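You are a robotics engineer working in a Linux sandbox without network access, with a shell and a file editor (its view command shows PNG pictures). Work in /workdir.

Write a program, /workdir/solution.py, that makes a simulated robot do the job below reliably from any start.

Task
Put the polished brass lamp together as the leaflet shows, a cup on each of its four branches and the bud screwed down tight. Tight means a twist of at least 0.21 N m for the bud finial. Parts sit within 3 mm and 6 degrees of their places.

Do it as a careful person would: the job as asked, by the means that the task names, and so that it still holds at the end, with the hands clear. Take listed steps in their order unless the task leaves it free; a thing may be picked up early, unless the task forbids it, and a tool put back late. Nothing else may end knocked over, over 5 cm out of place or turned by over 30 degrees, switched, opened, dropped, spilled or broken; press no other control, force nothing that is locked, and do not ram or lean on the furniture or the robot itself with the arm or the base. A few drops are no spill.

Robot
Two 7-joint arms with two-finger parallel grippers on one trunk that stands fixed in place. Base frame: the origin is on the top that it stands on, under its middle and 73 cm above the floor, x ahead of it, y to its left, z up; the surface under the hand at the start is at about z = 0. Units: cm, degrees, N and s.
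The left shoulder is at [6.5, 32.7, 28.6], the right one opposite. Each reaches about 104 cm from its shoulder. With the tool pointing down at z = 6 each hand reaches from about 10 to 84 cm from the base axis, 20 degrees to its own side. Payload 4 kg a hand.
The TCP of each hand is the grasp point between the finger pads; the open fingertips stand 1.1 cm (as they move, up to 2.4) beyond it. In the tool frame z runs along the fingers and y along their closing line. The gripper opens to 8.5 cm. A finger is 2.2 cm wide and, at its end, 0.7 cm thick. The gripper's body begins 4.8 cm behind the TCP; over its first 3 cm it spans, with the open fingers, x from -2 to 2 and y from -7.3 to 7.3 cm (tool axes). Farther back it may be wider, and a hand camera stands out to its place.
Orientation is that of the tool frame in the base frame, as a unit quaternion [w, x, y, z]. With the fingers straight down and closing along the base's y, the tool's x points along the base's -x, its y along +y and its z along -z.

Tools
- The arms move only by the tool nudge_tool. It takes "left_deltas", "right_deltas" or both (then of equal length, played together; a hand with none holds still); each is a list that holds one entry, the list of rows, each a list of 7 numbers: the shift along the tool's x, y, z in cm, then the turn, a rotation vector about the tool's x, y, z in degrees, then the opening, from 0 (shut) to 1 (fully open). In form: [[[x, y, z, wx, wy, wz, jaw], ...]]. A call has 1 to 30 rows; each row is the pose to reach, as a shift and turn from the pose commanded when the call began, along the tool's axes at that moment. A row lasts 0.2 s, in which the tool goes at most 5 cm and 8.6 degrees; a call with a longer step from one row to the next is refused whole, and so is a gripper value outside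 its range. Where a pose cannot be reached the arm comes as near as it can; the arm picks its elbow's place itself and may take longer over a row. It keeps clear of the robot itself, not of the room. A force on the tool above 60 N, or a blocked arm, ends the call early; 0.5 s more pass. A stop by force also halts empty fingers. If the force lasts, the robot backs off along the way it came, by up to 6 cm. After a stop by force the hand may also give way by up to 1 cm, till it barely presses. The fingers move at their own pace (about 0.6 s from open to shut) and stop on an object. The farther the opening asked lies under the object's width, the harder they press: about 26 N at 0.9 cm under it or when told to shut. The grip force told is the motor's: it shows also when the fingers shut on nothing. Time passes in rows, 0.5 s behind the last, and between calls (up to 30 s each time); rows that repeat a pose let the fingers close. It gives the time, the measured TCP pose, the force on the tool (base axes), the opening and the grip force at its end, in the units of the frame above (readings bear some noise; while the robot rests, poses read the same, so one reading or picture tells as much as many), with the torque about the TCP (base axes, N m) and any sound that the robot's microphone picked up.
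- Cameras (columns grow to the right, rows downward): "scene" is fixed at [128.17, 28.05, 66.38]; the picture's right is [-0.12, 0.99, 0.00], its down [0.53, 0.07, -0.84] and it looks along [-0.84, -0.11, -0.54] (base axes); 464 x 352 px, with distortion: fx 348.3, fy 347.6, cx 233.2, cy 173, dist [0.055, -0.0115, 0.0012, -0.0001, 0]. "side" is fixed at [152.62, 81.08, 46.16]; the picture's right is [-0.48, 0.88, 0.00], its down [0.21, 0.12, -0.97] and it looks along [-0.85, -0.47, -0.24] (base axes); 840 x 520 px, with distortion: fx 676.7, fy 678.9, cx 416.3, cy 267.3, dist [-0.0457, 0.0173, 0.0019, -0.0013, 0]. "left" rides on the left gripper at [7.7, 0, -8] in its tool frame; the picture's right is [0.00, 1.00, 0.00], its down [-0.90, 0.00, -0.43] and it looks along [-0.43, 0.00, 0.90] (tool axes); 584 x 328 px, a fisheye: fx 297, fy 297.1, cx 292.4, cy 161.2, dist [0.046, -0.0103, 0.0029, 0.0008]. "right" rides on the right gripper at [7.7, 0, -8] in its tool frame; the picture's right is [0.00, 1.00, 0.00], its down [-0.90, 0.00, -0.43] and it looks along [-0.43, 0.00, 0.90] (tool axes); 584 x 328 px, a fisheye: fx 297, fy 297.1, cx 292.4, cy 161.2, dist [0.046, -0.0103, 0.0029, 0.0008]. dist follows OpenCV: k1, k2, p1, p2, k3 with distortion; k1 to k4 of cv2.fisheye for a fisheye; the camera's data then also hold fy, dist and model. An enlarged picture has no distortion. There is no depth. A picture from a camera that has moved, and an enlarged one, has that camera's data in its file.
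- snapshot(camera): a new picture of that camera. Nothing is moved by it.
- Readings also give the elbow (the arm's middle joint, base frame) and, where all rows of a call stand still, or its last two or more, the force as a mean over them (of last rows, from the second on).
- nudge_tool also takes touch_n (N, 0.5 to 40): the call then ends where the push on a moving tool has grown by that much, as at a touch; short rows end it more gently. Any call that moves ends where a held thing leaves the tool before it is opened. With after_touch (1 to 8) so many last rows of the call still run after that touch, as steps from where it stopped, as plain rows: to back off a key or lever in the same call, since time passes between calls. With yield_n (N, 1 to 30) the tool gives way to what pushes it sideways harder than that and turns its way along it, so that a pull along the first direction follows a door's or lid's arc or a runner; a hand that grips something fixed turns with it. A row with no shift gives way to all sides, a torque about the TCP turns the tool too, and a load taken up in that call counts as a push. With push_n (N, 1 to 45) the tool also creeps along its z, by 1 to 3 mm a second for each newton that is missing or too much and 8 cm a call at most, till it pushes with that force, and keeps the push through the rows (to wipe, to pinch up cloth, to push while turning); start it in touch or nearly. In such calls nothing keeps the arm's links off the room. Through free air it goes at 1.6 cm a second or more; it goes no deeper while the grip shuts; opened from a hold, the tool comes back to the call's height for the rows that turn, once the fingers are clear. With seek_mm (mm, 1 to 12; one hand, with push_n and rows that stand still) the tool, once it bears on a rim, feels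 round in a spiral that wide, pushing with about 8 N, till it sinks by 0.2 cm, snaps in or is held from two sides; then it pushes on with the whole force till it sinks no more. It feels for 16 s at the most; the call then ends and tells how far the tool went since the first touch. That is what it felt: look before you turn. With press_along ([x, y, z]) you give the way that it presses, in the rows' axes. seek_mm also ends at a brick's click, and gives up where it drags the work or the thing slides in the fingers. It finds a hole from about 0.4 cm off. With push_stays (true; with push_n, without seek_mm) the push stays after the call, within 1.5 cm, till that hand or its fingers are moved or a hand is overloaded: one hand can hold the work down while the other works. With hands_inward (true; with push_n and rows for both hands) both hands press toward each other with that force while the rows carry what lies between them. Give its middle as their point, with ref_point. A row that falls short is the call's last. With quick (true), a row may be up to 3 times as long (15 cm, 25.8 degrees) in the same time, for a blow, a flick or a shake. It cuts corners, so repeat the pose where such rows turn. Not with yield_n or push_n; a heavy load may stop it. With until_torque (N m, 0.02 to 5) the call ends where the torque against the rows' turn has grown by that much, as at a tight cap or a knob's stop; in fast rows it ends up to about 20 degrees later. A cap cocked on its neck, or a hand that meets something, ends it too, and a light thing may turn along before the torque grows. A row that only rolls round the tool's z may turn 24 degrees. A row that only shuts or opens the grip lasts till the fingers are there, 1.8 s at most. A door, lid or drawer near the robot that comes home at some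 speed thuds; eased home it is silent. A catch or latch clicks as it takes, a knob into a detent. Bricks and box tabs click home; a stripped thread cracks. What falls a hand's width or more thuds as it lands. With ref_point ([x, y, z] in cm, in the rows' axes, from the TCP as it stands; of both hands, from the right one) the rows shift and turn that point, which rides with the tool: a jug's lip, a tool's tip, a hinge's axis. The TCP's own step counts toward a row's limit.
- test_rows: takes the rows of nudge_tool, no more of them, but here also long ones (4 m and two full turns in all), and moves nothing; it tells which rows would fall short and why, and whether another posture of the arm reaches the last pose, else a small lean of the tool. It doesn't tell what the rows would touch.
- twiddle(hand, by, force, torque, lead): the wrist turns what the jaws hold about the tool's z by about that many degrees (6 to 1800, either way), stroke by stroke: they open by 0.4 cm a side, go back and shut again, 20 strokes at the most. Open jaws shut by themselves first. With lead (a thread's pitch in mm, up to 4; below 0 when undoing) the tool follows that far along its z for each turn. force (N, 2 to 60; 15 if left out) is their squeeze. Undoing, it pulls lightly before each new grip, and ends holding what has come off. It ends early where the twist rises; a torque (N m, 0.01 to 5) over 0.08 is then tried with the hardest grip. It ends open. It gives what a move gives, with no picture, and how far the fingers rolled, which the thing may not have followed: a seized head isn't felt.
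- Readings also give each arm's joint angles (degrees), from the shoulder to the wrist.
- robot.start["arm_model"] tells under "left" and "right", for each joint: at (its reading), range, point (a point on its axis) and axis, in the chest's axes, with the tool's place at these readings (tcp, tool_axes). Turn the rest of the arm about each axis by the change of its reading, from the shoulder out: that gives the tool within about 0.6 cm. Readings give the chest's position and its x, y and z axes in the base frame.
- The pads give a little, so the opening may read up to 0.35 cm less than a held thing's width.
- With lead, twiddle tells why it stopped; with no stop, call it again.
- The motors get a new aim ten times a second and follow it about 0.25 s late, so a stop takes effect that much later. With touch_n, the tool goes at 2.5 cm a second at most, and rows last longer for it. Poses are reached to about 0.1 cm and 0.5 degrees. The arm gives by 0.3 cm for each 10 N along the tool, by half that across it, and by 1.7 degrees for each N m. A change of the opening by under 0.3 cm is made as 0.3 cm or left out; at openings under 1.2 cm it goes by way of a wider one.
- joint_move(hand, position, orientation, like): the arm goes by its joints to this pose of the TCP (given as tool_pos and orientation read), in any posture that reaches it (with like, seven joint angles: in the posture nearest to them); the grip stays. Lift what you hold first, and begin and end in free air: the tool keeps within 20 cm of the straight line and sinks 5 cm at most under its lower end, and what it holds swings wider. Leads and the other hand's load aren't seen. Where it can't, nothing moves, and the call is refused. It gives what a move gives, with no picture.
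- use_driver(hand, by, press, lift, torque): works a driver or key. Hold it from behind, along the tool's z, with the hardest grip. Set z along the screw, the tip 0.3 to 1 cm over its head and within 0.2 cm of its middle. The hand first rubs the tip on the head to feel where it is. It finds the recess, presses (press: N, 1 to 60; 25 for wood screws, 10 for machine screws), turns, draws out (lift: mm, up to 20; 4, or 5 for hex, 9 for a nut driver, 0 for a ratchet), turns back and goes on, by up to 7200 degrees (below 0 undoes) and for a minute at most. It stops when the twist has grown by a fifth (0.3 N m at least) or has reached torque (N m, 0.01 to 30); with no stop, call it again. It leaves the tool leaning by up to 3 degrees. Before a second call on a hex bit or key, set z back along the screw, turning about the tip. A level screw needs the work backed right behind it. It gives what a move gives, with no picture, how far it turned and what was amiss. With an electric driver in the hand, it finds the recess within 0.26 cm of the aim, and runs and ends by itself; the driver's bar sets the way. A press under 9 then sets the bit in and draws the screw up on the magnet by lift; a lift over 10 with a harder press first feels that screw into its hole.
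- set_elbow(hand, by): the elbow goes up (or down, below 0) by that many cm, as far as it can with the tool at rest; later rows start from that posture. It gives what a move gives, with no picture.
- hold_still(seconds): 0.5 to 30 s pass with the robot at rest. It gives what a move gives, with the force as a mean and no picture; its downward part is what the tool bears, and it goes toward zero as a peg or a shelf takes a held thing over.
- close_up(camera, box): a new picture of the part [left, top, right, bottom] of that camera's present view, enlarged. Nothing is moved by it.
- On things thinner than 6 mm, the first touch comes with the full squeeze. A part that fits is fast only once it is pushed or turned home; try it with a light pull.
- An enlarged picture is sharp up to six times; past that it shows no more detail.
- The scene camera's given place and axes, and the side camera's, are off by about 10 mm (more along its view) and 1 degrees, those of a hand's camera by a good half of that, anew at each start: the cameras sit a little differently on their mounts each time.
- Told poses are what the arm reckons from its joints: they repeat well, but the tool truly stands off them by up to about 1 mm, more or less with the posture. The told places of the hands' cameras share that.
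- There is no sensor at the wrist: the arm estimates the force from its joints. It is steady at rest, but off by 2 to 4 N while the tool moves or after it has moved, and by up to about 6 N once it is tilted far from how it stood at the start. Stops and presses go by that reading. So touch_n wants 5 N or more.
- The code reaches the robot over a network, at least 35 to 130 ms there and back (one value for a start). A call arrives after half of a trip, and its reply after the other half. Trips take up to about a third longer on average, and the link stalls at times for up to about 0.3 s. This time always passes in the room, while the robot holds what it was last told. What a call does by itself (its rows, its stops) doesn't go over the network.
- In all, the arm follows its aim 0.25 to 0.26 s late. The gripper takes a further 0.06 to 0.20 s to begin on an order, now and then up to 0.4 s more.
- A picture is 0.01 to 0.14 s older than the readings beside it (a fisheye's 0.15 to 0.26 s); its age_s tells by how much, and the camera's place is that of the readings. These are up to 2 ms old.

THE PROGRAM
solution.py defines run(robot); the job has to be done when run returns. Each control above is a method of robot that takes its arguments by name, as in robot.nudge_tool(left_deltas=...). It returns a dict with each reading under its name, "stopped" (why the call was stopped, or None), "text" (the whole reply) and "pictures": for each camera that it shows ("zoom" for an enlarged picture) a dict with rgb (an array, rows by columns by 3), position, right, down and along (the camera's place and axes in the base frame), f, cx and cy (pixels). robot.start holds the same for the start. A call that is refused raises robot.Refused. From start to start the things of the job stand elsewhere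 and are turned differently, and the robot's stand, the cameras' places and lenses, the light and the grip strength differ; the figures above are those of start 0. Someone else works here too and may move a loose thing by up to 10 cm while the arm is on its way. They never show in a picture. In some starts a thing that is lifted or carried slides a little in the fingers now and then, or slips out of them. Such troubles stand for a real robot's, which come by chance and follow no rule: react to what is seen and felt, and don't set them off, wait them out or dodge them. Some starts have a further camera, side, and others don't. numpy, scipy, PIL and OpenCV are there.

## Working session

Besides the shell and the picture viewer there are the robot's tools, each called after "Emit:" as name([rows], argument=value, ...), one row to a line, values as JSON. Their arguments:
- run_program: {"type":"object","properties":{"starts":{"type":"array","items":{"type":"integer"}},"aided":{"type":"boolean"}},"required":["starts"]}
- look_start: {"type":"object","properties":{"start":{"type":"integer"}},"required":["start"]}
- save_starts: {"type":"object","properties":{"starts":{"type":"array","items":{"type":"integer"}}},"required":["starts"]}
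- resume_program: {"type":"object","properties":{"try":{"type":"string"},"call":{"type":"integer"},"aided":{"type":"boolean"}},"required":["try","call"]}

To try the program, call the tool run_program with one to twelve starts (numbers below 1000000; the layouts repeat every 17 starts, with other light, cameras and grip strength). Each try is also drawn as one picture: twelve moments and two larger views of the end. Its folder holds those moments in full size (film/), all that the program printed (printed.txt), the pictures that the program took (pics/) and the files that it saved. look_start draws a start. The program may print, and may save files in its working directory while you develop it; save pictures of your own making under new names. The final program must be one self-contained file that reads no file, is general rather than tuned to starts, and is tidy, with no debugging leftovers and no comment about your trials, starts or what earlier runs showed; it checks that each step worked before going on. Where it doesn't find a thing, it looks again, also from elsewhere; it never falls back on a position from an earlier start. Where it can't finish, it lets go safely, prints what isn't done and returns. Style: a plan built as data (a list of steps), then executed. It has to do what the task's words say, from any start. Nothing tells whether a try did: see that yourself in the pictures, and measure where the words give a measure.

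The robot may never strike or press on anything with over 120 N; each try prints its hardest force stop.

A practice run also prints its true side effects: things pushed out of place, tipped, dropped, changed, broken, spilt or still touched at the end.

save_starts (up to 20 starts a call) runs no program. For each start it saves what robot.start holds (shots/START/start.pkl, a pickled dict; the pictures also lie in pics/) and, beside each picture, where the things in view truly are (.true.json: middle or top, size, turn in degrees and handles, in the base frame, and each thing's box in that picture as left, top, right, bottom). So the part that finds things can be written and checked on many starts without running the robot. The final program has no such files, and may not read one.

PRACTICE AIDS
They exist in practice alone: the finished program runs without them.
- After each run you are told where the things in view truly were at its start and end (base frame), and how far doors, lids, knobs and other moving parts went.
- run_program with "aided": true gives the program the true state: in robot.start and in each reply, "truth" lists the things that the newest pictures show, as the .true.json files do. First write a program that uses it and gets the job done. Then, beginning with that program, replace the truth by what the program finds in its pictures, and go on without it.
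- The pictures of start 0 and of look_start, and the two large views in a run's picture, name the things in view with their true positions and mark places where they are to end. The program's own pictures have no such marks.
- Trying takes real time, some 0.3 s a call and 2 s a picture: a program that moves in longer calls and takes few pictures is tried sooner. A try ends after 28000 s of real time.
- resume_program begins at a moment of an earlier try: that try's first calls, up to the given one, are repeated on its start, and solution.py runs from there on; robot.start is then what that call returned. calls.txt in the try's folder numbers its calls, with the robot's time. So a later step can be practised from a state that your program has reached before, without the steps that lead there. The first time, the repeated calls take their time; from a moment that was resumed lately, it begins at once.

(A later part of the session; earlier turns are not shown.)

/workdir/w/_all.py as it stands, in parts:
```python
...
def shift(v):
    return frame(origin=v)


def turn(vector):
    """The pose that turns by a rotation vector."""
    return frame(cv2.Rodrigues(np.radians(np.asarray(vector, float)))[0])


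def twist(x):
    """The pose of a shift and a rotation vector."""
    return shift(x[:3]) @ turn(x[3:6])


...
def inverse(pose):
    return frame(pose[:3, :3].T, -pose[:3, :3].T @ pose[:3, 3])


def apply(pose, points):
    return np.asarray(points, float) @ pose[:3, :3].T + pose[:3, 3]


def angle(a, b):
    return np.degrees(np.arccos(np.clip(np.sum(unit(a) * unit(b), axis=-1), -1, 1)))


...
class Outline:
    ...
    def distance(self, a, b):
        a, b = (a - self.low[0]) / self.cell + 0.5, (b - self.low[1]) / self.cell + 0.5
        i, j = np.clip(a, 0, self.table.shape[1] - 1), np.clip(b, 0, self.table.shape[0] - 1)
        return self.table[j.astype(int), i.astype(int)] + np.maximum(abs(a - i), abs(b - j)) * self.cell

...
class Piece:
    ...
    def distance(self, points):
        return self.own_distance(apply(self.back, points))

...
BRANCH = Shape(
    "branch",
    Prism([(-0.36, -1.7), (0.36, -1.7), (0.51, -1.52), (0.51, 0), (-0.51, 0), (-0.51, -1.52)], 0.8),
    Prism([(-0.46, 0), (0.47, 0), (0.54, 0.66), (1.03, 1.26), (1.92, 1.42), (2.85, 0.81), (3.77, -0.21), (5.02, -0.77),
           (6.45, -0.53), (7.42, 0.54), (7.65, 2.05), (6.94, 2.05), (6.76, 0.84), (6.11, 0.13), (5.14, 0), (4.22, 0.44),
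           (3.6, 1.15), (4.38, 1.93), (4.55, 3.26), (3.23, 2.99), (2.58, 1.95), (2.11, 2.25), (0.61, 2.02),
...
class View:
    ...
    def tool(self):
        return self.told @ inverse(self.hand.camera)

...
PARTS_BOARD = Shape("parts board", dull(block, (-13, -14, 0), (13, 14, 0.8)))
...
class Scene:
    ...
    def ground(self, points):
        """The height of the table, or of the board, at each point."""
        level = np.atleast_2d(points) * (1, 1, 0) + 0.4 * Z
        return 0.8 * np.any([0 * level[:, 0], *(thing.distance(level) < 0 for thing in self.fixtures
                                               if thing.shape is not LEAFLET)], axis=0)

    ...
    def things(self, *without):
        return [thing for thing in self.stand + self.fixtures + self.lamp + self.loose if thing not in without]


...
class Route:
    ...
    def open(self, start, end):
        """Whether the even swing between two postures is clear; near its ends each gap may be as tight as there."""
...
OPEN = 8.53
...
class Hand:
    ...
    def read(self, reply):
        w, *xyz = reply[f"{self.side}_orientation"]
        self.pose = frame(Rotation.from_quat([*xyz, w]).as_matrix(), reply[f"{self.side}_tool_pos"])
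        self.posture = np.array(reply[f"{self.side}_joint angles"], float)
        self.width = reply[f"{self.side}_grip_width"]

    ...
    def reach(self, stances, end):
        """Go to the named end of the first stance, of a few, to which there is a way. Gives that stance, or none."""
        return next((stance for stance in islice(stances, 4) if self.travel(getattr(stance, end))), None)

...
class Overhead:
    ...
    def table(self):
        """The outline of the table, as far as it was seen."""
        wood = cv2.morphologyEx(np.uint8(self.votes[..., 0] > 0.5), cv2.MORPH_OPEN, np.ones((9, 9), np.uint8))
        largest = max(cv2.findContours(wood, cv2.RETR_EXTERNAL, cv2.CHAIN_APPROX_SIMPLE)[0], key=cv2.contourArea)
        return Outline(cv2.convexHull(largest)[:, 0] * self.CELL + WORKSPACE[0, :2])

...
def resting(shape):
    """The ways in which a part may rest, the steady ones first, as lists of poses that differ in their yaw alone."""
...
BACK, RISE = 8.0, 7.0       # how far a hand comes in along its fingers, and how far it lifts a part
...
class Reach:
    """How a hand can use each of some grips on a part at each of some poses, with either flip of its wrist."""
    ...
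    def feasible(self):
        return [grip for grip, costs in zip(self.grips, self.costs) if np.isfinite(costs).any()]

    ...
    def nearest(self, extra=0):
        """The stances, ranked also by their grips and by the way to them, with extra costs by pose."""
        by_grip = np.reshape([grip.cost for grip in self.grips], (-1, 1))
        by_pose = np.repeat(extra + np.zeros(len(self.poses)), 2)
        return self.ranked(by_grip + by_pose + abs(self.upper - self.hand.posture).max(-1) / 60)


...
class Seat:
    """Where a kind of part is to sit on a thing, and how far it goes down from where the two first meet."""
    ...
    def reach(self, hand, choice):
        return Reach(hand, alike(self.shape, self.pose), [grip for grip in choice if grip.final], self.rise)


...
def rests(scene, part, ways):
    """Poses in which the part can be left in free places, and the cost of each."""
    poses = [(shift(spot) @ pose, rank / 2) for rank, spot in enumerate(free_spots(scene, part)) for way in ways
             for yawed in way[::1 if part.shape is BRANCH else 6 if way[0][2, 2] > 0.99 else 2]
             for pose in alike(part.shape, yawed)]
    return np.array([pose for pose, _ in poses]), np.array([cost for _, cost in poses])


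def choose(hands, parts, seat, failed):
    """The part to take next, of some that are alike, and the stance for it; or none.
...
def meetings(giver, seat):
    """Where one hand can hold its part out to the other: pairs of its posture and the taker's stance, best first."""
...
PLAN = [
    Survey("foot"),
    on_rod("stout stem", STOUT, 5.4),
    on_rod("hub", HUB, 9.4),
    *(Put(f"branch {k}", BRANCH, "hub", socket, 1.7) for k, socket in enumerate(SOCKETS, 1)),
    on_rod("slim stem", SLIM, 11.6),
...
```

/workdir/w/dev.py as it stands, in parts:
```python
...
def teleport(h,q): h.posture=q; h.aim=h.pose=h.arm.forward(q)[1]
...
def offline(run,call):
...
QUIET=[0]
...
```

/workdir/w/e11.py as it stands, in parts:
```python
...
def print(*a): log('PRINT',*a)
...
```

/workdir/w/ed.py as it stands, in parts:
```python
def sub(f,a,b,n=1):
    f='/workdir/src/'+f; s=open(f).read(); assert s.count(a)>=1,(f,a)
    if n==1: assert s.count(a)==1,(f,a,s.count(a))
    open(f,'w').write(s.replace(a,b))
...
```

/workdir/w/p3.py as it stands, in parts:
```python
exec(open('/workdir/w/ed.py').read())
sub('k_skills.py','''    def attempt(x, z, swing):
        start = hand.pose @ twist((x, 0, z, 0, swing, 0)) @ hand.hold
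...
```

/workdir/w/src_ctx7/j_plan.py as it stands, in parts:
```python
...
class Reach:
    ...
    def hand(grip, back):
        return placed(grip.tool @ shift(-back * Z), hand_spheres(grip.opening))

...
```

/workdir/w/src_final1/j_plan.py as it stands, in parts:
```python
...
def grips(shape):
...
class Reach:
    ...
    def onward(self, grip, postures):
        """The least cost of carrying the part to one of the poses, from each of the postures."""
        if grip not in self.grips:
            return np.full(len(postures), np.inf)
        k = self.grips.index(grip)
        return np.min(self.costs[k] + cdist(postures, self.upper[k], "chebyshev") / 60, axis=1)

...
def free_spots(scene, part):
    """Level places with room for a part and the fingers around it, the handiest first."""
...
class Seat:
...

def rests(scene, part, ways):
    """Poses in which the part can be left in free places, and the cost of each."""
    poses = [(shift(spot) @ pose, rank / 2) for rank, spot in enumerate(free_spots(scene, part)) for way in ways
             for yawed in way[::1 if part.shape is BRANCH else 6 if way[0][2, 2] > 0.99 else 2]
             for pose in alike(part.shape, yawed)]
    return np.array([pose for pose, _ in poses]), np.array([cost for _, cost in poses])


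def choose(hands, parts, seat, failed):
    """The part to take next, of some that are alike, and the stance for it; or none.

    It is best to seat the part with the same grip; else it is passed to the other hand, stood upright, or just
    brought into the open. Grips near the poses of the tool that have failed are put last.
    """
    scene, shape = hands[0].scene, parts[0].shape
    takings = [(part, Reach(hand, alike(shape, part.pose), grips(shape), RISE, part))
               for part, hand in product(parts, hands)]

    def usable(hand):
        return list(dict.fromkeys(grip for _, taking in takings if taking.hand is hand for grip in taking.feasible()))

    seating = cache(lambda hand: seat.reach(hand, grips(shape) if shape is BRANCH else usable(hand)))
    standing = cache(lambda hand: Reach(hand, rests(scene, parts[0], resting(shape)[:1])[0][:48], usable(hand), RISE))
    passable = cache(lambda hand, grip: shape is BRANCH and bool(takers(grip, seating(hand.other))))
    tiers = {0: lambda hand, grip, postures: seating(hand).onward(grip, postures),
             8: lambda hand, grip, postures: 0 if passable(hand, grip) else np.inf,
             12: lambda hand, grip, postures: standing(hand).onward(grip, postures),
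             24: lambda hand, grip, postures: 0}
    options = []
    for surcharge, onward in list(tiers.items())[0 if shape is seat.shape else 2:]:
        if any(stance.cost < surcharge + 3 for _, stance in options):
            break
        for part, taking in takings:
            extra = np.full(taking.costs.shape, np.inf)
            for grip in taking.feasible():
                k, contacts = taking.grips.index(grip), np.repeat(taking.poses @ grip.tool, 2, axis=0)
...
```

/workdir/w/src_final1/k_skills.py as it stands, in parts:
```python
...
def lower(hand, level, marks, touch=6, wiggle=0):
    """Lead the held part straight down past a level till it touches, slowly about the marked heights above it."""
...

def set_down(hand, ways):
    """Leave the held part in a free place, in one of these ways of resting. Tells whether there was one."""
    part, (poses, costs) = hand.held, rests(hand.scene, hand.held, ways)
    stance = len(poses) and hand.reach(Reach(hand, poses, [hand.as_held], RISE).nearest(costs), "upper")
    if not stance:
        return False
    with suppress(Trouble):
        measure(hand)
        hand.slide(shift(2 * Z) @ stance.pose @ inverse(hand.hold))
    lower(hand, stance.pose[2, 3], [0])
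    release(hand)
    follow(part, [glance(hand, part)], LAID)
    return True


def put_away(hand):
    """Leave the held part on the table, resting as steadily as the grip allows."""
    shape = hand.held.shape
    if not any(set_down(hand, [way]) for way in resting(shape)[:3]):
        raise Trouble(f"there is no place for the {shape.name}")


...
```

```bash
cd /workdir; cat > w/t80.py <<'EOF'
# chains of regrips, at the level of planning: python w/t80.py run shapes ways count [seed]
exec(open('w/dev.py').read()); QUIET[0]=1
run,names,ways,count=sys.argv[1],sys.argv[2].split(','),[int(w) for w in sys.argv[3]],int(sys.argv[4])
rng=np.random.default_rng(int(sys.argv[5]) if len(sys.argv)>5 else 0)
CK=pickle.load(open(f'runs/{run}/ckpt.pkl','rb'))
def state(name):
    for call,st in CK.items():
        todo=[s for s in PLAN if s.name not in st['built']]
        if todo[0].name==name and all(h['held'] is None for h in st['hands']): return offline(run,call),todo[0]
def chain_of(job,step,part):
    sc=job.scene; seat=Seat(step.shape,job.built[step.on],step.at,step.depth); out=[]
    for it in range(6):
        for h in job.hands: teleport(h,h.home); h.held=None; h.width=h.opening=OPEN
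        opt=choose(job.hands,[part],seat,[])
        if not opt: return out+['NO GRIP']
        _,st=opt; h=st.hand; teleport(h,st.upper); h.grip=st.grip; h.width=st.grip.width; h.held=part
        h.hold=twist(rng.normal(size=6)*(.05,.01,.05,.4,1.5,.4))@inverse(st.grip.tool); part.pose=h.pose@h.hold
        out.append('%s w%.1f l%.0f c%.0f'%(h.side[0],st.grip.width,angle(st.grip.tool[:3,2],-Z),st.cost))
        if seat.reach(h,[h.as_held]).feasible(): return out+['SEATED']
        if step.shape is BRANCH and next(meetings(h,seat),None): return out+['PASSED']
        for k,way in enumerate(resting(part.shape)[:3]):
            poses,costs=rests(sc,part,[way]); s=next(Reach(h,poses,[h.as_held],RISE).nearest(costs),None)
            if s: part.pose=s.pose; out.append('way%d'%k); break
        else: return out+['NO PLACE']
    return out+['LOOP']
for name in names:
    for w in ways:
        for _ in range(count):
            job,step=state(name); sc=job.scene
            part=[p for p in sc.loose if p.shape is step.shape][0]
            R=resting(step.shape)
            if w>=len(R): continue
            while True:
                spot=np.array([rng.uniform(20,68),rng.uniform(-35,35),0]); spot[2]=sc.ground(spot)[0]
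                pose=shift(spot)@turn(rng.uniform(0,360)*Z)@R[w][0]; skin=apply(pose,step.shape.skin)
                if sc.table.distance(*spot[:2,None])<-4 and np.ptp(sc.ground(skin))==0 and min(t.distance(skin).min() for t in sc.things(part) if t.shape is not PARTS_BOARD)>2.5: break
            part.pose=pose; t=time.time(); print(name,'way',w,spot.round(),chain_of(job,step,part),'%.0fs'%(time.time()-t),flush=True)
EOF
(OMP_NUM_THREADS=1 timeout 560 python w/t80.py 030_start102 "cup 4,dish,bud" 12 3 > w/o1.txt 2>&1 &
OMP_NUM_THREADS=1 timeout 560 python w/t80.py 030_start102 "stout stem,hub,slim stem" 12 3 > w/o2.txt 2>&1; wait); cat w/o1.txt w/o2.txt
```

```text
cup 4 way 1 [ 51. -16.   0.] ['l w4.3 l60 c3', 'SEATED'] 2s
cup 4 way 1 [65. 22.  0.] ['l w4.3 l60 c5', 'SEATED'] 1s
cup 4 way 1 [50. -8.  0.] ['l w4.3 l60 c4', 'SEATED'] 2s
cup 4 way 2 [55.  2.  0.] ['l w2.4 l120 c31', 'way2', 'r w2.4 l120 c31', 'way2', 'r w2.4 l120 c31', 'way2', 'r w2.4 l120 c31', 'way2', 'r w2.4 l120 c31', 'way2', 'r w2.4 l120 c31', 'way2', 'LOOP'] 5s
cup 4 way 2 [41. 32.  1.] ['r w2.4 l120 c31', 'way2', 'r w2.4 l120 c31', 'way2', 'r w2.4 l120 c31', 'way2', 'r w2.4 l120 c31', 'way2', 'r w2.4 l120 c31', 'way2', 'r w2.4 l120 c31', 'way2', 'LOOP'] 5s
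cup 4 way 2 [21. 15.  0.] ['r w2.4 l135 c32', 'way2', 'r w2.4 l120 c31', 'way2', 'r w2.4 l120 c31', 'way2', 'r w2.4 l120 c31', 'way2', 'r w2.4 l120 c31', 'way2', 'r w2.4 l120 c31', 'way2', 'LOOP'] 5s
dish way 1 [ 38. -29.   0.] ['l w2.2 l15 c4', 'SEATED'] 1s
dish way 1 [38. -5.  0.] ['l w2.2 l0 c3', 'SEATED'] 1s
dish way 1 [ 45. -11.   0.] ['r w2.2 l0 c2', 'SEATED'] 1s
dish way 2 [ 32. -25.   0.] ['NO GRIP'] 0s
dish way 2 [64.  4.  0.] ['NO GRIP'] 0s
dish way 2 [20. 19.  0.] ['NO GRIP'] 0s
bud way 1 [ 48. -13.   0.] ['l w3.0 l60 c6', 'SEATED'] 2s
bud way 1 [44. 17.  0.] ['l w3.0 l70 c6', 'SEATED'] 1s
bud way 1 [43. 29.  1.] ['l w3.0 l90 c6', 'SEATED'] 2s
bud way 2 [ 44. -24.   0.] ['r w3.0 l105 c10', 'SEATED'] 1s
bud way 2 [ 48. -21.   0.] ['r w3.0 l105 c10', 'SEATED'] 1s
bud way 2 [59.  7.  0.] ['r w3.0 l105 c9', 'SEATED'] 1s
stout stem way 1 [ 51. -16.   0.] ['l w4.2 l75 c4', 'SEATED'] 1s
stout stem way 1 [28. 25.  0.] ['r w4.2 l90 c3', 'SEATED'] 1s
stout stem way 1 [50. -8.  0.] ['l w4.2 l75 c4', 'SEATED'] 2s
stout stem way 2 [55.  2.  0.] ['r w4.2 l120 c27', 'way1', 'r w4.2 l60 c3', 'SEATED'] 2s
stout stem way 2 [24. 23.  0.] ['r w4.2 l120 c27', 'way2', 'r w4.2 l120 c27', 'way2', 'r w4.2 l120 c27', 'way2', 'r w4.2 l120 c27', 'way2', 'r w4.2 l120 c27', 'way1', 'r w4.2 l50 c4', 'SEATED'] 5s
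stout stem way 2 [21. 25.  0.] ['r w4.2 l120 c27', 'way1', 'r w4.2 l50 c4', 'SEATED'] 2s
hub way 1 [21. 18.  0.] ['r w5.8 l50 c2', 'SEATED'] 3s
hub way 1 [66.  4.  0.] ['l w5.8 l50 c2', 'SEATED'] 3s
hub way 1 [59.  4.  0.] ['l w5.8 l60 c2', 'SEATED'] 3s
hub way 2 [59. -6.  0.] ['l w5.8 l120 c30', 'way1', 'l w5.8 l50 c2', 'SEATED'] 4s
hub way 2 [ 35. -16.   0.] ['r w5.8 l135 c30', 'way1', 'r w5.8 l50 c2', 'SEATED'] 3s
hub way 2 [ 48. -21.   0.] ['l w5.8 l120 c30', 'way1', 'r w5.8 l60 c2', 'SEATED'] 3s
slim stem way 1 [48.  7.  0.] ['r w2.6 l70 c6', 'SEATED'] 2s
slim stem way 1 [ 26. -30.   0.] ['l w2.6 l60 c6', 'SEATED'] 1s
slim stem way 1 [54. -3.  0.] ['l w2.6 l60 c6', 'SEATED'] 1s
slim stem way 2 [58. -1.  0.] ['l w2.3 l120 c31', 'way2', 'r w2.3 l120 c31', 'way2', 'r w2.3 l120 c31', 'way2', 'r w2.3 l120 c31', 'way2', 'r w2.3 l120 c31', 'way2', 'r w2.3 l120 c31', 'way2', 'LOOP'] 4s
slim stem way 2 [61. 14.  0.] ['r w2.3 l120 c30', 'way2', 'l w2.3 l120 c31', 'way2', 'r w2.3 l120 c31', 'way2', 'r w2.3 l120 c31', 'way2', 'r w2.3 l120 c31', 'way2', 'r w2.3 l120 c31', 'way2', 'LOOP'] 4s
slim stem way 2 [ 36. -23.   0.] ['l w2.3 l120 c31', 'way2', 'r w2.3 l120 c31', 'way2', 'r w2.3 l120 c31', 'way2', 'r w2.3 l120 c31', 'way2', 'r w2.3 l120 c31', 'way2', 'r w2.3 l120 c31', 'way2', 'LOOP'] 4s
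```

```bash
cd /workdir; cat w/ed.py; grep -h -A6 '"crown dish"' shots/0/pics/*scene.true.json | head -30; python - <<'EOF'
import json,glob
for f in glob.glob('/workdir/shots/0/pics/*scene.true.json'):
    for x in json.load(open(f))['things']:
        if x['name'] in('crown dish','wick cup'): print(x)
EOF
```

```text
def sub(f,a,b,n=1):
    f='/workdir/src/'+f; s=open(f).read(); assert s.count(a)>=1,(f,a)
    if n==1: assert s.count(a)==1,(f,a,s.count(a))
    open(f,'w').write(s.replace(a,b))
def cut(f,a,b,new):
    "replace from the start of a up to the start of b (or the end)"
    f='/workdir/src/'+f; s=open(f).read(); i=s.index(a); j=s.index(b,i+1) if b else len(s)
    open(f,'w').write(s[:i]+new+s[j:])
{"time_s": 0.0, "things": [{"name": "lamp foot", "centre": [32.4, 10.4, 10.1], "size": [13.6, 13.6, 20.2], "yaw": -60.0, "tilt": 0, "foot_top_z": [0.0, 20.2], "box": [193, 127, 234, 195]}, {"name": "stout lamp stem", "centre": [40.2, 36.6, 2.8], "size": [4.3, 4.3, 4.0], "yaw": -137.0, "tilt": 0, "foot_top_z": [0.8, 4.8], "box": [287, 187, 301, 204]}, {"name": "branch hub", "centre": [46.6, 26.8, 1.9], "size": [6.0, 6.0, 2.2], "yaw": 115.0, "tilt": 0, "foot_top_z": [0.8, 3.0], "box": [250, 200, 270, 217]}, {"name": "slim lamp stem", "centre": [54.7, 24.0, 3.3], "size": [2.6, 2.6, 5.0], "yaw": 35.0, "tilt": 0, "foot_top_z": [0.8, 5.8], "box": [245, 213, 254, 232]}, {"name": "crown dish", "centre": [51.6, 43.2, 2.0], "size": [8.6, 8.6, 2.4], "yaw": 41.0, "tilt": 0, "foot_top_z": [0.8, 3.2], "box": [304, 213, 336, 235]}, {"name": "lamp branch", "centre": [4.6, -12.8, 2.7], "size": [8.7, 1.8, 5.2], "yaw": -135.0, "tilt": 11, "foot_top_z": [-0.8, 6.1], "box": [160, 128, 174, 142]}, {"name": "lamp branch", "centre": [17.9, -22.5, 1.2], "size": [8.7, 1.8, 5.2], "yaw": -157.0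, "tilt": 83, "foot_top_z": [-0.3, 2.8], "box": [126, 145, 139, 162]}, {"name": "lamp branch", "centre": [18.4, -12.0, 2.7], "size": [8.7, 1.8, 5.2], "yaw": -77.0, "tilt": 11, "foot_top_z": [-0.8, 6.1], "box": [147, 146, 173, 157]}, {"name": "lamp branch", "centre": [25.7, -7.9, 1.3], "size": [8.7, 1.8, 5.2], "yaw": 125.0, "tilt": 85, "foot_top_z": [-0.2, 2.8], "box": [151, 161, 178, 171]}, {"name": "wick cup", "centre": [53.3, 31.4, 2.2], "size": [4.4, 4.2, 2.8], "yaw": 41.0, "tilt": 0, "foot_top_z": [0.8, 3.6], "box": [269, 215, 285, 231]}, {"name": "wick cup", "centre": [59.3, 36.6, 2.2], "size": [4.4, 4.2, 2.8], "yaw": 41.0, "tilt": 0, "foot_top_z": [0.8, 3.6], "box": [288, 231, 306, 248]}, {"name": "wick cup", "centre": [61.8, 20.1, 1.4], "size": [4.4, 4.2, 2.8], "yaw": -133.0, "tilt": 0, "foot_top_z": [0.0, 2.8], "box": [223, 234, 240, 252]}, {"name": "wick cup", "centre": [67.1, 32.7, 2.2], "size": [4.4, 4.2, 2.8], "yaw": 55.0, "tilt": 0, "foot_top_z": [0.8, 3.6], "box": [272, 251, 291, 270]}, {"name": "bud finial", "centre": [48.8, 35.5, 2.0], "size": [3.1, 3.1, 5.2], "yaw": 77.0, "tilt": 106, "foot_top_z": [-0.5, 4.5], "box": [283, 206, 296, 222]}, {"name": "lamp parts board", "centre": [52.0, 32.2, 0.4], "size": [26.0, 28.0, 0.8], "yaw": 41.0, "tilt": 0, "foot_top_z": [0.0, 0.8], "box": [212, 188, 350, 281]}, {"name": "brass lamp leaflet", "centre": [36.8, 57.4, 13.3], "size": [42.0, 19.3, 26.5], "yaw": 47.0, "tilt": 0, "foot_top_z": [0.0, 26.5], "box": [289, 96, 471, 255]}]}
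{'name': 'crown dish', 'centre': [51.6, 43.2, 2.0], 'size': [8.6, 8.6, 2.4], 'yaw': 41.0, 'tilt': 0, 'foot_top_z': [0.8, 3.2], 'box': [304, 213, 336, 235]}
{'name': 'wick cup', 'centre': [53.3, 31.4, 2.2], 'size': [4.4, 4.2, 2.8], 'yaw': 41.0, 'tilt': 0, 'foot_top_z': [0.8, 3.6], 'box': [269, 215, 285, 231]}
{'name': 'wick cup', 'centre': [59.3, 36.6, 2.2], 'size': [4.4, 4.2, 2.8], 'yaw': 41.0, 'tilt': 0, 'foot_top_z': [0.8, 3.6], 'box': [288, 231, 306, 248]}
{'name': 'wick cup', 'centre': [61.8, 20.1, 1.4], 'size': [4.4, 4.2, 2.8], 'yaw': -133.0, 'tilt': 0, 'foot_top_z': [0.0, 2.8], 'box': [223, 234, 240, 252]}
{'name': 'wick cup', 'centre': [67.1, 32.7, 2.2], 'size': [4.4, 4.2, 2.8], 'yaw': 55.0, 'tilt': 0, 'foot_top_z': [0.8, 3.6], 'box': [272, 251, 291, 270]}
```

```bash
cd /workdir; cat > w/p9.py <<'EOF'
exec(open('w/ed.py').read())
f='src/j_plan.py'
sub(f,'''    It is best to seat the part with the same grip; else it is passed to the other hand, stood upright, or just
    brought into the open. Grips near the poses of the tool that have failed are put last.
''','''    It is best to seat the part with the same grip; else it is passed to the other hand, stood upright, laid on its
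    side, or just brought into the open. Grips near the poses of the tool that have failed are put last.
''')
sub(f,'''    seating = cache(lambda hand: seat.reach(hand, grips(shape) if shape is BRANCH else usable(hand)))
    standing = cache(lambda hand: Reach(hand, rests(scene, parts[0], resting(shape)[:1])[0][:48], usable(hand), RISE))
''','''    @cache
    def leaving(hand, way, count):
        return Reach(hand, rests(scene, parts[0], [resting(shape)[way]])[0][:count], usable(hand), RISE)

    seating = cache(lambda hand: seat.reach(hand, grips(shape) if shape is BRANCH else usable(hand)))
''')
sub(f,'''             12: lambda hand, grip, postures: standing(hand).onward(grip, postures),
             24: lambda hand, grip, postures: 0}''','''             12: lambda hand, grip, postures: leaving(hand, 0, 48).onward(grip, postures),
             20: lambda hand, grip, postures: leaving(hand, 1, 288).onward(grip, postures),
             36: lambda hand, grip, postures: 0}''')
EOF
python w/p9.py; (OMP_NUM_THREADS=1 timeout 560 python w/t80.py 030_start102 "cup 4,slim stem" 2 10 > w/o1.txt 2>&1 &
OMP_NUM_THREADS=1 timeout 560 python w/t80.py 030_start103 "stout stem,hub,cup 1" 2 7 > w/o2.txt 2>&1; wait); cat w/o1.txt w/o2.txt
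```

```text
cup 4 way 2 [ 51. -16.   0.] ['r w2.4 l120 c31', 'way2', 'r w2.4 l120 c31', 'way2', 'r w2.4 l120 c31', 'way2', 'r w2.4 l120 c31', 'way2', 'r w2.4 l120 c31', 'way2', 'r w2.4 l120 c31', 'way2', 'LOOP'] 6s
cup 4 way 2 [ 49. -11.   0.] ['r w2.4 l120 c31', 'way2', 'r w2.4 l120 c31', 'way2', 'r w2.4 l120 c31', 'way2', 'r w2.4 l120 c31', 'way2', 'r w2.4 l120 c31', 'way2', 'r w2.4 l120 c31', 'way2', 'LOOP'] 5s
cup 4 way 2 [58. -6.  0.] ['r w2.4 l120 c31', 'way2', 'r w2.4 l120 c31', 'way2', 'r w2.4 l120 c31', 'way2', 'r w2.4 l120 c31', 'way2', 'r w2.4 l120 c31', 'way2', 'r w2.4 l120 c31', 'way2', 'LOOP'] 5s
cup 4 way 2 [66.  4.  0.] ['r w2.4 l120 c30', 'way2', 'l w2.4 l120 c31', 'way2', 'r w2.4 l120 c31', 'way2', 'r w2.4 l120 c31', 'way2', 'r w2.4 l120 c31', 'way2', 'r w2.4 l120 c31', 'way2', 'LOOP'] 6s
cup 4 way 2 [43. 33.  1.] ['r w2.4 l105 c31', 'way2', 'r w2.4 l120 c31', 'way2', 'r w2.4 l120 c31', 'way2', 'r w2.4 l120 c31', 'way2', 'r w2.4 l120 c31', 'way2', 'r w2.4 l120 c31', 'way2', 'LOOP'] 6s
cup 4 way 2 [48.  7.  0.] ['l w2.4 l120 c31', 'way2', 'r w2.4 l120 c31', 'way2', 'r w2.4 l120 c31', 'way2', 'r w2.4 l120 c31', 'way2', 'r w2.4 l120 c31', 'way2', 'r w2.4 l120 c31', 'way2', 'LOOP'] 5s
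cup 4 way 2 [49. 11.  0.] ['l w2.4 l120 c31', 'way2', 'r w2.4 l120 c31', 'way2', 'r w2.4 l120 c31', 'way2', 'r w2.4 l120 c31', 'way2', 'r w2.4 l120 c31', 'way2', 'r w2.4 l120 c31', 'way2', 'LOOP'] 5s
cup 4 way 2 [61. 14.  0.] ['r w2.4 l120 c30', 'way2', 'l w2.4 l120 c31', 'way2', 'r w2.4 l120 c31', 'way2', 'r w2.4 l120 c31', 'way2', 'r w2.4 l120 c31', 'way2', 'r w2.4 l120 c31', 'way2', 'LOOP'] 5s
cup 4 way 2 [ 36. -23.   0.] ['l w2.4 l120 c31', 'way2', 'r w2.4 l120 c31', 'way2', 'r w2.4 l120 c31', 'way2', 'r w2.4 l120 c31', 'way2', 'r w2.4 l120 c31', 'way2', 'r w2.4 l120 c31', 'way2', 'LOOP'] 5s
cup 4 way 2 [ 39. -19.   0.] ['l w2.4 l120 c31', 'way2', 'r w2.4 l120 c31', 'way2', 'r w2.4 l120 c31', 'way2', 'r w2.4 l120 c31', 'way2', 'r w2.4 l120 c31', 'way2', 'r w2.4 l120 c31', 'way2', 'LOOP'] 5s
slim stem way 2 [66. 15.  0.] ['r w2.3 l120 c30', 'way2', 'l w2.3 l120 c31', 'way2', 'r w2.3 l120 c31', 'way2', 'r w2.3 l120 c31', 'way2', 'r w2.3 l120 c31', 'way2', 'r w2.3 l120 c31', 'way2', 'LOOP'] 5s
slim stem way 2 [61. 12.  0.] ['r w2.3 l120 c30', 'way2', 'l w2.3 l120 c31', 'way2', 'r w2.3 l120 c31', 'way2', 'r w2.3 l120 c31', 'way2', 'r w2.3 l120 c31', 'way2', 'r w2.3 l120 c31', 'way2', 'LOOP'] 5s
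slim stem way 2 [46.  8.  0.] ['l w2.3 l120 c31', 'way2', 'r w2.3 l120 c31', 'way2', 'r w2.3 l120 c31', 'way2', 'r w2.3 l120 c31', 'way2', 'r w2.3 l120 c31', 'way2', 'r w2.3 l120 c31', 'way2', 'LOOP'] 4s
slim stem way 2 [ 32. -24.   0.] ['l w2.3 l120 c31', 'way2', 'r w2.3 l120 c31', 'way2', 'r w2.3 l120 c31', 'way2', 'r w2.3 l120 c31', 'way2', 'r w2.3 l120 c31', 'way2', 'r w2.3 l120 c31', 'way2', 'LOOP'] 4s
slim stem way 2 [ 31. -15.   0.] ['l w2.3 l120 c31', 'way2', 'r w2.3 l120 c31', 'way2', 'r w2.3 l120 c31', 'way2', 'r w2.3 l120 c31', 'way2', 'r w2.3 l120 c31', 'way2', 'r w2.3 l120 c31', 'way2', 'LOOP'] 4s
slim stem way 2 [56. 12.  0.] ['r w2.3 l120 c31', 'way2', 'r w2.3 l120 c31', 'way2', 'r w2.3 l120 c31', 'way2', 'r w2.3 l120 c31', 'way2', 'r w2.3 l120 c31', 'way2', 'r w2.3 l120 c31', 'way2', 'LOOP'] 4s
slim stem way 2 [ 43. -26.   0.] ['l w2.3 l120 c30', 'way2', 'r w2.3 l120 c31', 'way2', 'r w2.3 l120 c31', 'way2', 'r w2.3 l120 c31', 'way2', 'r w2.3 l120 c31', 'way2', 'r w2.3 l120 c31', 'way2', 'LOOP'] 4s
slim stem way 2 [54. -7.  0.] ['r w2.3 l120 c31', 'way2', 'r w2.3 l120 c31', 'way2', 'r w2.3 l120 c31', 'way2', 'r w2.3 l120 c31', 'way2', 'r w2.3 l120 c31', 'way2', 'r w2.3 l120 c31', 'way2', 'LOOP'] 4s
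slim stem way 2 [67. 22.  0.] ['l w2.6 l135 c31', 'way2', 'r w2.3 l120 c31', 'way2', 'r w2.3 l120 c31', 'way2', 'r w2.3 l120 c31', 'way2', 'r w2.3 l120 c31', 'way2', 'r w2.3 l120 c31', 'way2', 'LOOP'] 4s
slim stem way 2 [33. -9.  0.] ['l w2.3 l120 c31', 'way2', 'r w2.3 l120 c31', 'way2', 'r w2.3 l120 c31', 'way2', 'r w2.3 l120 c31', 'way2', 'r w2.3 l120 c31', 'way2', 'r w2.3 l120 c31', 'way2', 'LOOP'] 4s
stout stem way 2 [49. 16.  0.] ['l w4.2 l120 c27', 'way2', 'l w4.2 l120 c27', 'way2', 'l w4.2 l120 c27', 'way1', 'l w4.2 l75 c4', 'SEATED'] 4s
stout stem way 2 [43. 27.  0.] ['r w4.2 l120 c27', 'way1', 'l w4.2 l50 c4', 'SEATED'] 2s
stout stem way 2 [ 39. -21.   1.] ['l w4.2 l120 c27', 'way2', 'l w4.2 l120 c27', 'way2', 'l w4.2 l120 c27', 'way1', 'l w4.2 l75 c4', 'SEATED'] 4s
stout stem way 2 [55. 30.  0.] ['r w4.2 l120 c27', 'way2', 'r w4.2 l120 c27', 'way2', 'r w4.2 l120 c27', 'way1', 'r w4.2 l90 c4', 'SEATED'] 3s
stout stem way 2 [ 23. -11.   0.] ['r w4.2 l135 c28', 'way2', 'l w4.2 l120 c27', 'way2', 'l w4.2 l120 c27', 'way1', 'l w4.2 l75 c4', 'SEATED'] 4s
stout stem way 2 [20. -9.  0.] ['l w4.2 l120 c27', 'way2', 'l w4.2 l120 c27', 'way2', 'l w4.2 l120 c27', 'way1', 'l w4.2 l75 c4', 'SEATED'] 4s
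stout stem way 2 [66. 30.  0.] ['l w4.2 l120 c27', 'way1', 'l w4.2 l50 c4', 'SEATED'] 2s
hub way 2 [48.  7.  0.] ['l w5.8 l120 c30', 'way1', 'l w5.8 l50 c2', 'SEATED'] 3s
hub way 2 [62.  9.  0.] ['l w5.8 l120 c30', 'way1', 'l w5.8 l50 c2', 'SEATED'] 2s
hub way 2 [49. 11.  0.] ['l w5.8 l120 c30', 'way1', 'l w5.8 l50 c2', 'SEATED'] 2s
hub way 2 [ 31. -10.   0.] ['r w5.8 l135 c30', 'way1', 'l w5.8 l75 c4', 'SEATED'] 2s
hub way 2 [56. 29.  0.] ['r w5.8 l120 c30', 'way1', 'l w5.8 l75 c4', 'SEATED'] 2s
hub way 2 [60. 28.  0.] ['r w5.8 l120 c30', 'way1', 'l w5.8 l75 c4', 'SEATED'] 2s
hub way 2 [61.  5.  0.] ['l w5.8 l120 c30', 'way1', 'l w5.8 l50 c2', 'SEATED'] 3s
cup 1 way 2 [51.  8.  0.] ['l w2.4 l120 c31', 'way2', 'l w2.4 l120 c31', 'way2', 'l w2.4 l120 c31', 'way2', 'l w2.4 l120 c31', 'way2', 'l w2.4 l120 c31', 'way2', 'l w2.4 l120 c31', 'way2', 'LOOP'] 5s
cup 1 way 2 [39. -2.  0.] ['l w2.4 l120 c31', 'way2', 'l w2.4 l120 c31', 'way2', 'l w2.4 l120 c31', 'way2', 'l w2.4 l120 c31', 'way2', 'l w2.4 l120 c31', 'way2', 'l w2.4 l120 c31', 'way2', 'LOOP'] 5s
cup 1 way 2 [46. 12.  0.] ['l w2.4 l120 c31', 'way2', 'l w2.4 l120 c31', 'way2', 'l w2.4 l120 c31', 'way2', 'l w2.4 l120 c31', 'way2', 'l w2.4 l120 c31', 'way2', 'l w2.4 l120 c31', 'way2', 'LOOP'] 5s
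cup 1 way 2 [57. 22.  0.] ['r w2.4 l120 c30', 'way2', 'l w2.4 l120 c31', 'way2', 'l w2.4 l120 c31', 'way2', 'l w2.4 l120 c31', 'way2', 'l w2.4 l120 c31', 'way2', 'l w2.4 l120 c31', 'way2', 'LOOP'] 5s
cup 1 way 2 [41. 19.  0.] ['l w2.4 l135 c31', 'way2', 'l w2.4 l120 c31', 'way2', 'l w2.4 l120 c31', 'way2', 'l w2.4 l120 c31', 'way2', 'l w2.4 l120 c31', 'way2', 'l w2.4 l120 c31', 'way2', 'LOOP'] 5s
cup 1 way 2 [50. 28.  0.] ['l w2.4 l120 c31', 'way2', 'l w2.4 l120 c31', 'way2', 'l w2.4 l120 c31', 'way2', 'l w2.4 l120 c31', 'way2', 'l w2.4 l120 c31', 'way2', 'l w2.4 l120 c31', 'way2', 'LOOP'] 5s
cup 1 way 2 [55. 12.  0.] ['l w2.4 l120 c31', 'way2', 'l w2.4 l120 c31', 'way2', 'l w2.4 l120 c31', 'way2', 'l w2.4 l120 c31', 'way2', 'l w2.4 l120 c31', 'way2', 'l w2.4 l120 c31', 'way2', 'LOOP'] 5sTraceback (most recent call last):
  File "/workdir/w/p9.py", line 3, in <module>
    sub(f,'''    It is best to seat the part with the same grip; else it is passed to the other hand, stood upright, or just
    ~~~^^^^^^^^^^^^^^^^^^^^^^^^^^^^^^^^^^^^^^^^^^^^^^^^^^^^^^^^^^^^^^^^^^^^^^^^^^^^^^^^^^^^^^^^^^^^^^^^^^^^^^^^^^^^^^^^^^^^^
        brought into the open. Grips near the poses of the tool that have failed are put last.
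        ^^^^^^^^^^^^^^^^^^^^^^^^^^^^^^^^^^^^^^^^^^^^^^^^^^^^^^^^^^^^^^^^^^^^^^^^^^^^^^^^^^^^^^
    ''','''    It is best to seat the part with the same grip; else it is passed to the other hand, stood upright, laid on its
    ^^^^^^^^^^^^^^^^^^^^^^^^^^^^^^^^^^^^^^^^^^^^^^^^^^^^^^^^^^^^^^^^^^^^^^^^^^^^^^^^^^^^^^^^^^^^^^^^^^^^^^^^^^^^^^^^^^^^^^^^^^
        side, or just brought into the open. Grips near the poses of the tool that have failed are put last.
        ^^^^^^^^^^^^^^^^^^^^^^^^^^^^^^^^^^^^^^^^^^^^^^^^^^^^^^^^^^^^^^^^^^^^^^^^^^^^^^^^^^^^^^^^^^^^^^^^^^^^
    ''')
    ^^^^
  File "<string>", line 2, in sub
FileNotFoundError: [Errno 2] No such file or directory: '/workdir/src/src/j_plan.py'
```

```bash
cd /workdir; sed -i "s#f='src/j_plan.py'#f='j_plan.py'#" w/p9.py; python w/p9.py && (OMP_NUM_THREADS=1 timeout 560 python w/t80.py 030_start102 "cup 4,slim stem" 2 6 > w/o1.txt 2>&1 &
OMP_NUM_THREADS=1 timeout 560 python w/t80.py 030_start103 "stout stem,hub,cup 1" 2 4 > w/o2.txt 2>&1; wait); cat w/o1.txt w/o2.txt | sed "s/'//g"
```

```text
cup 4 way 2 [ 51. -16.   0.] [r w2.4 l120 c43, way2, r w2.4 l120 c43, way2, r w2.4 l120 c43, way2, r w2.4 l120 c43, way2, r w2.4 l120 c43, way2, r w2.4 l120 c43, way2, LOOP] 9s
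cup 4 way 2 [ 49. -11.   0.] [r w2.4 l120 c43, way2, r w2.4 l120 c43, way2, r w2.4 l120 c43, way2, r w2.4 l120 c43, way2, r w2.4 l120 c43, way2, r w2.4 l120 c43, way2, LOOP] 8s
cup 4 way 2 [58. -6.  0.] [r w2.4 l120 c43, way2, r w2.4 l120 c43, way2, r w2.4 l120 c43, way2, r w2.4 l120 c43, way2, r w2.4 l120 c43, way2, r w2.4 l120 c43, way2, LOOP] 8s
cup 4 way 2 [66.  4.  0.] [r w2.4 l120 c42, way2, l w2.4 l120 c43, way2, r w2.4 l120 c43, way2, r w2.4 l120 c43, way2, r w2.4 l120 c43, way2, r w2.4 l120 c43, way2, LOOP] 8s
cup 4 way 2 [43. 33.  1.] [r w2.4 l105 c32, way1, l w4.3 l60 c4, SEATED] 3s
cup 4 way 2 [66. 30.  1.] [r w2.4 l105 c32, way1, l w4.3 l60 c4, SEATED] 3s
slim stem way 2 [67.  6.  0.] [r w2.6 l120 c30, way1, r w2.6 l60 c6, SEATED] 3s
slim stem way 2 [ 26. -30.   0.] [l w2.6 l120 c30, way1, l w2.6 l60 c6, SEATED] 3s
slim stem way 2 [29. 22.  0.] [l w2.6 l120 c30, way1, l w2.6 l60 c6, SEATED] 2s
slim stem way 2 [36. 35.  1.] [r w2.6 l120 c30, way1, r w2.6 l70 c6, SEATED] 2s
slim stem way 2 [20. 17.  0.] [l w2.6 l120 c30, way1, l w2.6 l60 c6, SEATED] 2s
slim stem way 2 [61. 14.  0.] [r w2.6 l120 c30, way1, r w2.6 l60 c6, SEATED] 2s
stout stem way 2 [49. 16.  0.] [l w4.2 l120 c25, way1, l w4.2 l50 c4, SEATED] 3s
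stout stem way 2 [43. 27.  0.] [r w4.2 l120 c25, way1, l w4.2 l50 c4, SEATED] 3s
stout stem way 2 [ 39. -21.   1.] [r w4.2 l120 c25, way1, l w4.2 l50 c4, SEATED] 3s
stout stem way 2 [54. 30.  0.] [r w4.2 l120 c25, way1, l w4.2 l50 c4, SEATED] 3s
hub way 2 [ 23. -11.   0.] [r w5.8 l135 c28, way1, l w5.8 l50 c2, SEATED] 3s
hub way 2 [40. 22.  0.] [l w5.8 l120 c28, way1, l w5.8 l50 c2, SEATED] 2s
hub way 2 [20. -9.  0.] [r w5.8 l135 c28, way1, l w5.8 l75 c4, SEATED] 2s
hub way 2 [62. 22.  0.] [r w5.8 l120 c27, way1, l w5.8 l75 c4, SEATED] 2s
cup 1 way 2 [48.  7.  0.] [l w2.4 l120 c43, way2, l w2.4 l120 c43, way2, l w2.4 l120 c43, way2, l w2.4 l120 c43, way2, l w2.4 l120 c43, way2, l w2.4 l120 c43, way2, LOOP] 8s
cup 1 way 2 [49. 11.  0.] [l w2.4 l120 c43, way2, l w2.4 l120 c43, way2, l w2.4 l120 c43, way2, l w2.4 l120 c43, way2, l w2.4 l120 c43, way2, l w2.4 l120 c43, way2, LOOP] 8s
cup 1 way 2 [61. 14.  0.] [l w2.4 l120 c43, way2, l w2.4 l120 c43, way2, l w2.4 l120 c43, way2, l w2.4 l120 c43, way2, l w2.4 l120 c43, way2, l w2.4 l120 c43, way2, LOOP] 8s
cup 1 way 2 [ 36. -23.   1.] [l w2.4 l105 c33, way1, l w4.3 l0 c2, SEATED] 3s
```

```bash
cd /workdir; cat > w/p9.py <<'EOF'
exec(open('w/ed.py').read())
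f='j_plan.py'
sub(f,'''    """Poses in which the part can be left in free places, and the cost of each."""
    poses = [(shift(spot) @ pose, rank / 2) for rank, spot in enumerate(free_spots(scene, part)) for way in ways
             for yawed in way[::1 if part.shape is BRANCH else 6 if way[0][2, 2] > 0.99 else 2]
''','''    """Poses a hair above free places from which the part can be left there, and the cost of each."""
    poses = [(shift(spot + 0.25 * Z) @ pose, rank / 2) for rank, spot in enumerate(free_spots(scene, part))
             for yawed in way[::1 if part.shape is BRANCH else 6 if way[0][2, 2] > 0.99 else 2]
''')
sub(f,'def rests(scene, part, ways):','def rests(scene, part, way):')
sub(f,'rests(scene, parts[0], [resting(shape)[way]])','rests(scene, parts[0], resting(shape)[way])')
f='k_skills.py'
sub(f,'''def set_down(hand, ways):
    """Leave the held part in a free place, in one of these ways of resting. Tells whether there was one."""
    part, (poses, costs) = hand.held, rests(hand.scene, hand.held, ways)''','''def set_down(hand, way):
    """Leave the held part in a free place, in this way of resting. Tells whether there was one."""
    part, (poses, costs) = hand.held, rests(hand.scene, hand.held, way)''')
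sub(f,'set_down(hand, [way])','set_down(hand, way)')
sub(f,'lower(hand, stance.pose[2, 3], [0])','lower(hand, stance.pose[2, 3] - 0.25, [0])')
EOF
grep -n "set_down\|rests(" src/*.py; python w/p9.py && sed -i 's/rests(sc,part,\[way\])/rests(sc,part,way)/; s/part.pose=s.pose;/part.pose=shift(-.25*Z)@s.pose;/' w/t80.py && (OMP_NUM_THREADS=1 timeout 560 python w/t80.py 030_start102 "cup 4" 2 12 > w/o1.txt 2>&1 &
OMP_NUM_THREADS=1 timeout 560 python w/t80.py 030_start103 "cup 1" 2 12 > w/o2.txt 2>&1; wait); cat w/o1.txt w/o2.txt | sed "s/'//g"
```

```text
src/j_plan.py:228:def rests(scene, part, ways):
src/j_plan.py:251:        return Reach(hand, rests(scene, parts[0], [resting(shape)[way]])[0][:count], usable(hand), RISE)
src/k_skills.py:150:def set_down(hand, ways):
src/k_skills.py:152:    part, (poses, costs) = hand.held, rests(hand.scene, hand.held, ways)
src/k_skills.py:168:    if not any(set_down(hand, [way]) for way in resting(shape)[:3]):
cup 4 way 2 [ 51. -16.   0.] [r w2.4 l120 c43, way2, r w2.4 l120 c43, way2, r w2.4 l120 c43, way2, r w2.4 l120 c43, way2, r w2.4 l120 c43, way2, r w2.4 l120 c43, way2, LOOP] 9s
cup 4 way 2 [ 49. -11.   0.] [r w2.4 l120 c43, way2, r w2.4 l120 c43, way2, r w2.4 l120 c43, way2, r w2.4 l120 c43, way2, r w2.4 l120 c43, way2, r w2.4 l120 c43, way2, LOOP] 8s
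cup 4 way 2 [58. -6.  0.] [r w2.4 l120 c43, way2, r w2.4 l120 c43, way2, r w2.4 l120 c43, way2, r w2.4 l120 c43, way2, r w2.4 l120 c43, way2, r w2.4 l120 c43, way2, LOOP] 8s
cup 4 way 2 [66.  4.  0.] [r w2.4 l120 c42, way2, l w2.4 l120 c43, way2, r w2.4 l120 c43, way2, r w2.4 l120 c43, way2, r w2.4 l120 c43, way2, r w2.4 l120 c43, way2, LOOP] 8s
cup 4 way 2 [43. 33.  1.] [r w2.4 l105 c31, way1, l w4.3 l60 c4, SEATED] 3s
cup 4 way 2 [66. 30.  1.] [r w2.4 l105 c31, way1, l w4.3 l60 c4, SEATED] 3s
cup 4 way 2 [67.  6.  0.] [r w2.4 l120 c42, way2, r w2.4 l120 c43, way2, r w2.4 l120 c43, way2, r w2.4 l120 c43, way2, r w2.4 l120 c43, way2, r w2.4 l120 c43, way2, LOOP] 8s
cup 4 way 2 [58. -1.  0.] [l w2.4 l120 c43, way2, r w2.4 l120 c43, way2, r w2.4 l120 c43, way2, r w2.4 l120 c43, way2, r w2.4 l120 c43, way2, r w2.4 l120 c43, way2, LOOP] 8s
cup 4 way 2 [56. 29.  1.] [r w2.4 l105 c33, way1, l w4.3 l60 c4, SEATED] 3s
cup 4 way 2 [26. 30.  0.] [l w2.4 l135 c43, way2, r w2.4 l120 c43, way2, r w2.4 l120 c43, way2, r w2.4 l120 c43, way2, r w2.4 l120 c43, way2, r w2.4 l120 c43, way2, LOOP] 8s
cup 4 way 2 [ 47. -19.   0.] [r w2.4 l120 c43, way2, r w2.4 l120 c43, way2, r w2.4 l120 c43, way2, r w2.4 l120 c43, way2, r w2.4 l120 c43, way2, r w2.4 l120 c43, way2, LOOP] 8s
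cup 4 way 2 [28. 25.  0.] [l w2.4 l135 c43, way2, r w2.4 l120 c43, way2, r w2.4 l120 c43, way2, r w2.4 l120 c43, way2, r w2.4 l120 c43, way2, r w2.4 l120 c43, way2, LOOP] 8s
cup 1 way 2 [49. 16.  0.] [l w2.4 l120 c43, way2, l w2.4 l120 c43, way2, l w2.4 l120 c43, way2, l w2.4 l120 c43, way2, l w2.4 l120 c43, way2, l w2.4 l120 c43, way2, LOOP] 8s
cup 1 way 2 [ 36. -24.   1.] [l w2.4 l105 c33, way1, l w4.3 l0 c2, SEATED] 4s
cup 1 way 2 [41. 32.  0.] [l w2.4 l135 c43, way2, l w2.4 l120 c43, way2, l w2.4 l120 c43, way2, l w2.4 l120 c43, way2, l w2.4 l120 c43, way2, l w2.4 l120 c43, way2, LOOP] 8s
cup 1 way 2 [37. -5.  0.] [l w2.4 l120 c43, way2, l w2.4 l120 c43, way2, l w2.4 l120 c43, way2, l w2.4 l120 c43, way2, l w2.4 l120 c43, way2, l w2.4 l120 c43, way2, LOOP] 8s
cup 1 way 2 [38. -5.  0.] [l w2.4 l120 c43, way2, l w2.4 l120 c43, way2, l w2.4 l120 c43, way2, l w2.4 l120 c43, way2, l w2.4 l120 c43, way2, l w2.4 l120 c43, way2, LOOP] 8s
cup 1 way 2 [49. 32.  0.] [r w2.4 l120 c43, way2, l w2.4 l120 c43, way2, l w2.4 l120 c43, way2, l w2.4 l120 c43, way2, l w2.4 l120 c43, way2, l w2.4 l120 c43, way2, LOOP] 8s
cup 1 way 2 [51. 29.  0.] [r w2.4 l120 c43, way2, l w2.4 l120 c43, way2, l w2.4 l120 c43, way2, l w2.4 l120 c43, way2, l w2.4 l120 c43, way2, l w2.4 l120 c43, way2, LOOP] 8s
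cup 1 way 2 [40.  6.  0.] [l w2.4 l120 c43, way2, l w2.4 l120 c43, way2, l w2.4 l120 c43, way2, l w2.4 l120 c43, way2, l w2.4 l120 c43, way2, l w2.4 l120 c43, way2, LOOP] 8s
cup 1 way 2 [62. 20.  0.] [r w2.4 l120 c42, way2, l w2.4 l120 c43, way2, l w2.4 l120 c43, way2, l w2.4 l120 c43, way2, l w2.4 l120 c43, way2, l w2.4 l120 c43, way2, LOOP] 8s
cup 1 way 2 [61. 23.  0.] [r w2.4 l120 c42, way2, l w2.4 l120 c43, way2, l w2.4 l120 c43, way2, l w2.4 l120 c43, way2, l w2.4 l120 c43, way2, l w2.4 l120 c43, way2, LOOP] 8s
cup 1 way 2 [52. 18.  0.] [r w2.4 l120 c43, way2, l w2.4 l120 c43, way2, l w2.4 l120 c43, way2, l w2.4 l120 c43, way2, l w2.4 l120 c43, way2, l w2.4 l120 c43, way2, LOOP] 8s
cup 1 way 2 [ 33. -10.   0.] [r w2.4 l135 c43, way2, l w2.4 l120 c43, way2, l w2.4 l120 c43, way2, l w2.4 l120 c43, way2, l w2.4 l120 c43, way2, l w2.4 l120 c43, way2, LOOP] 8s
```

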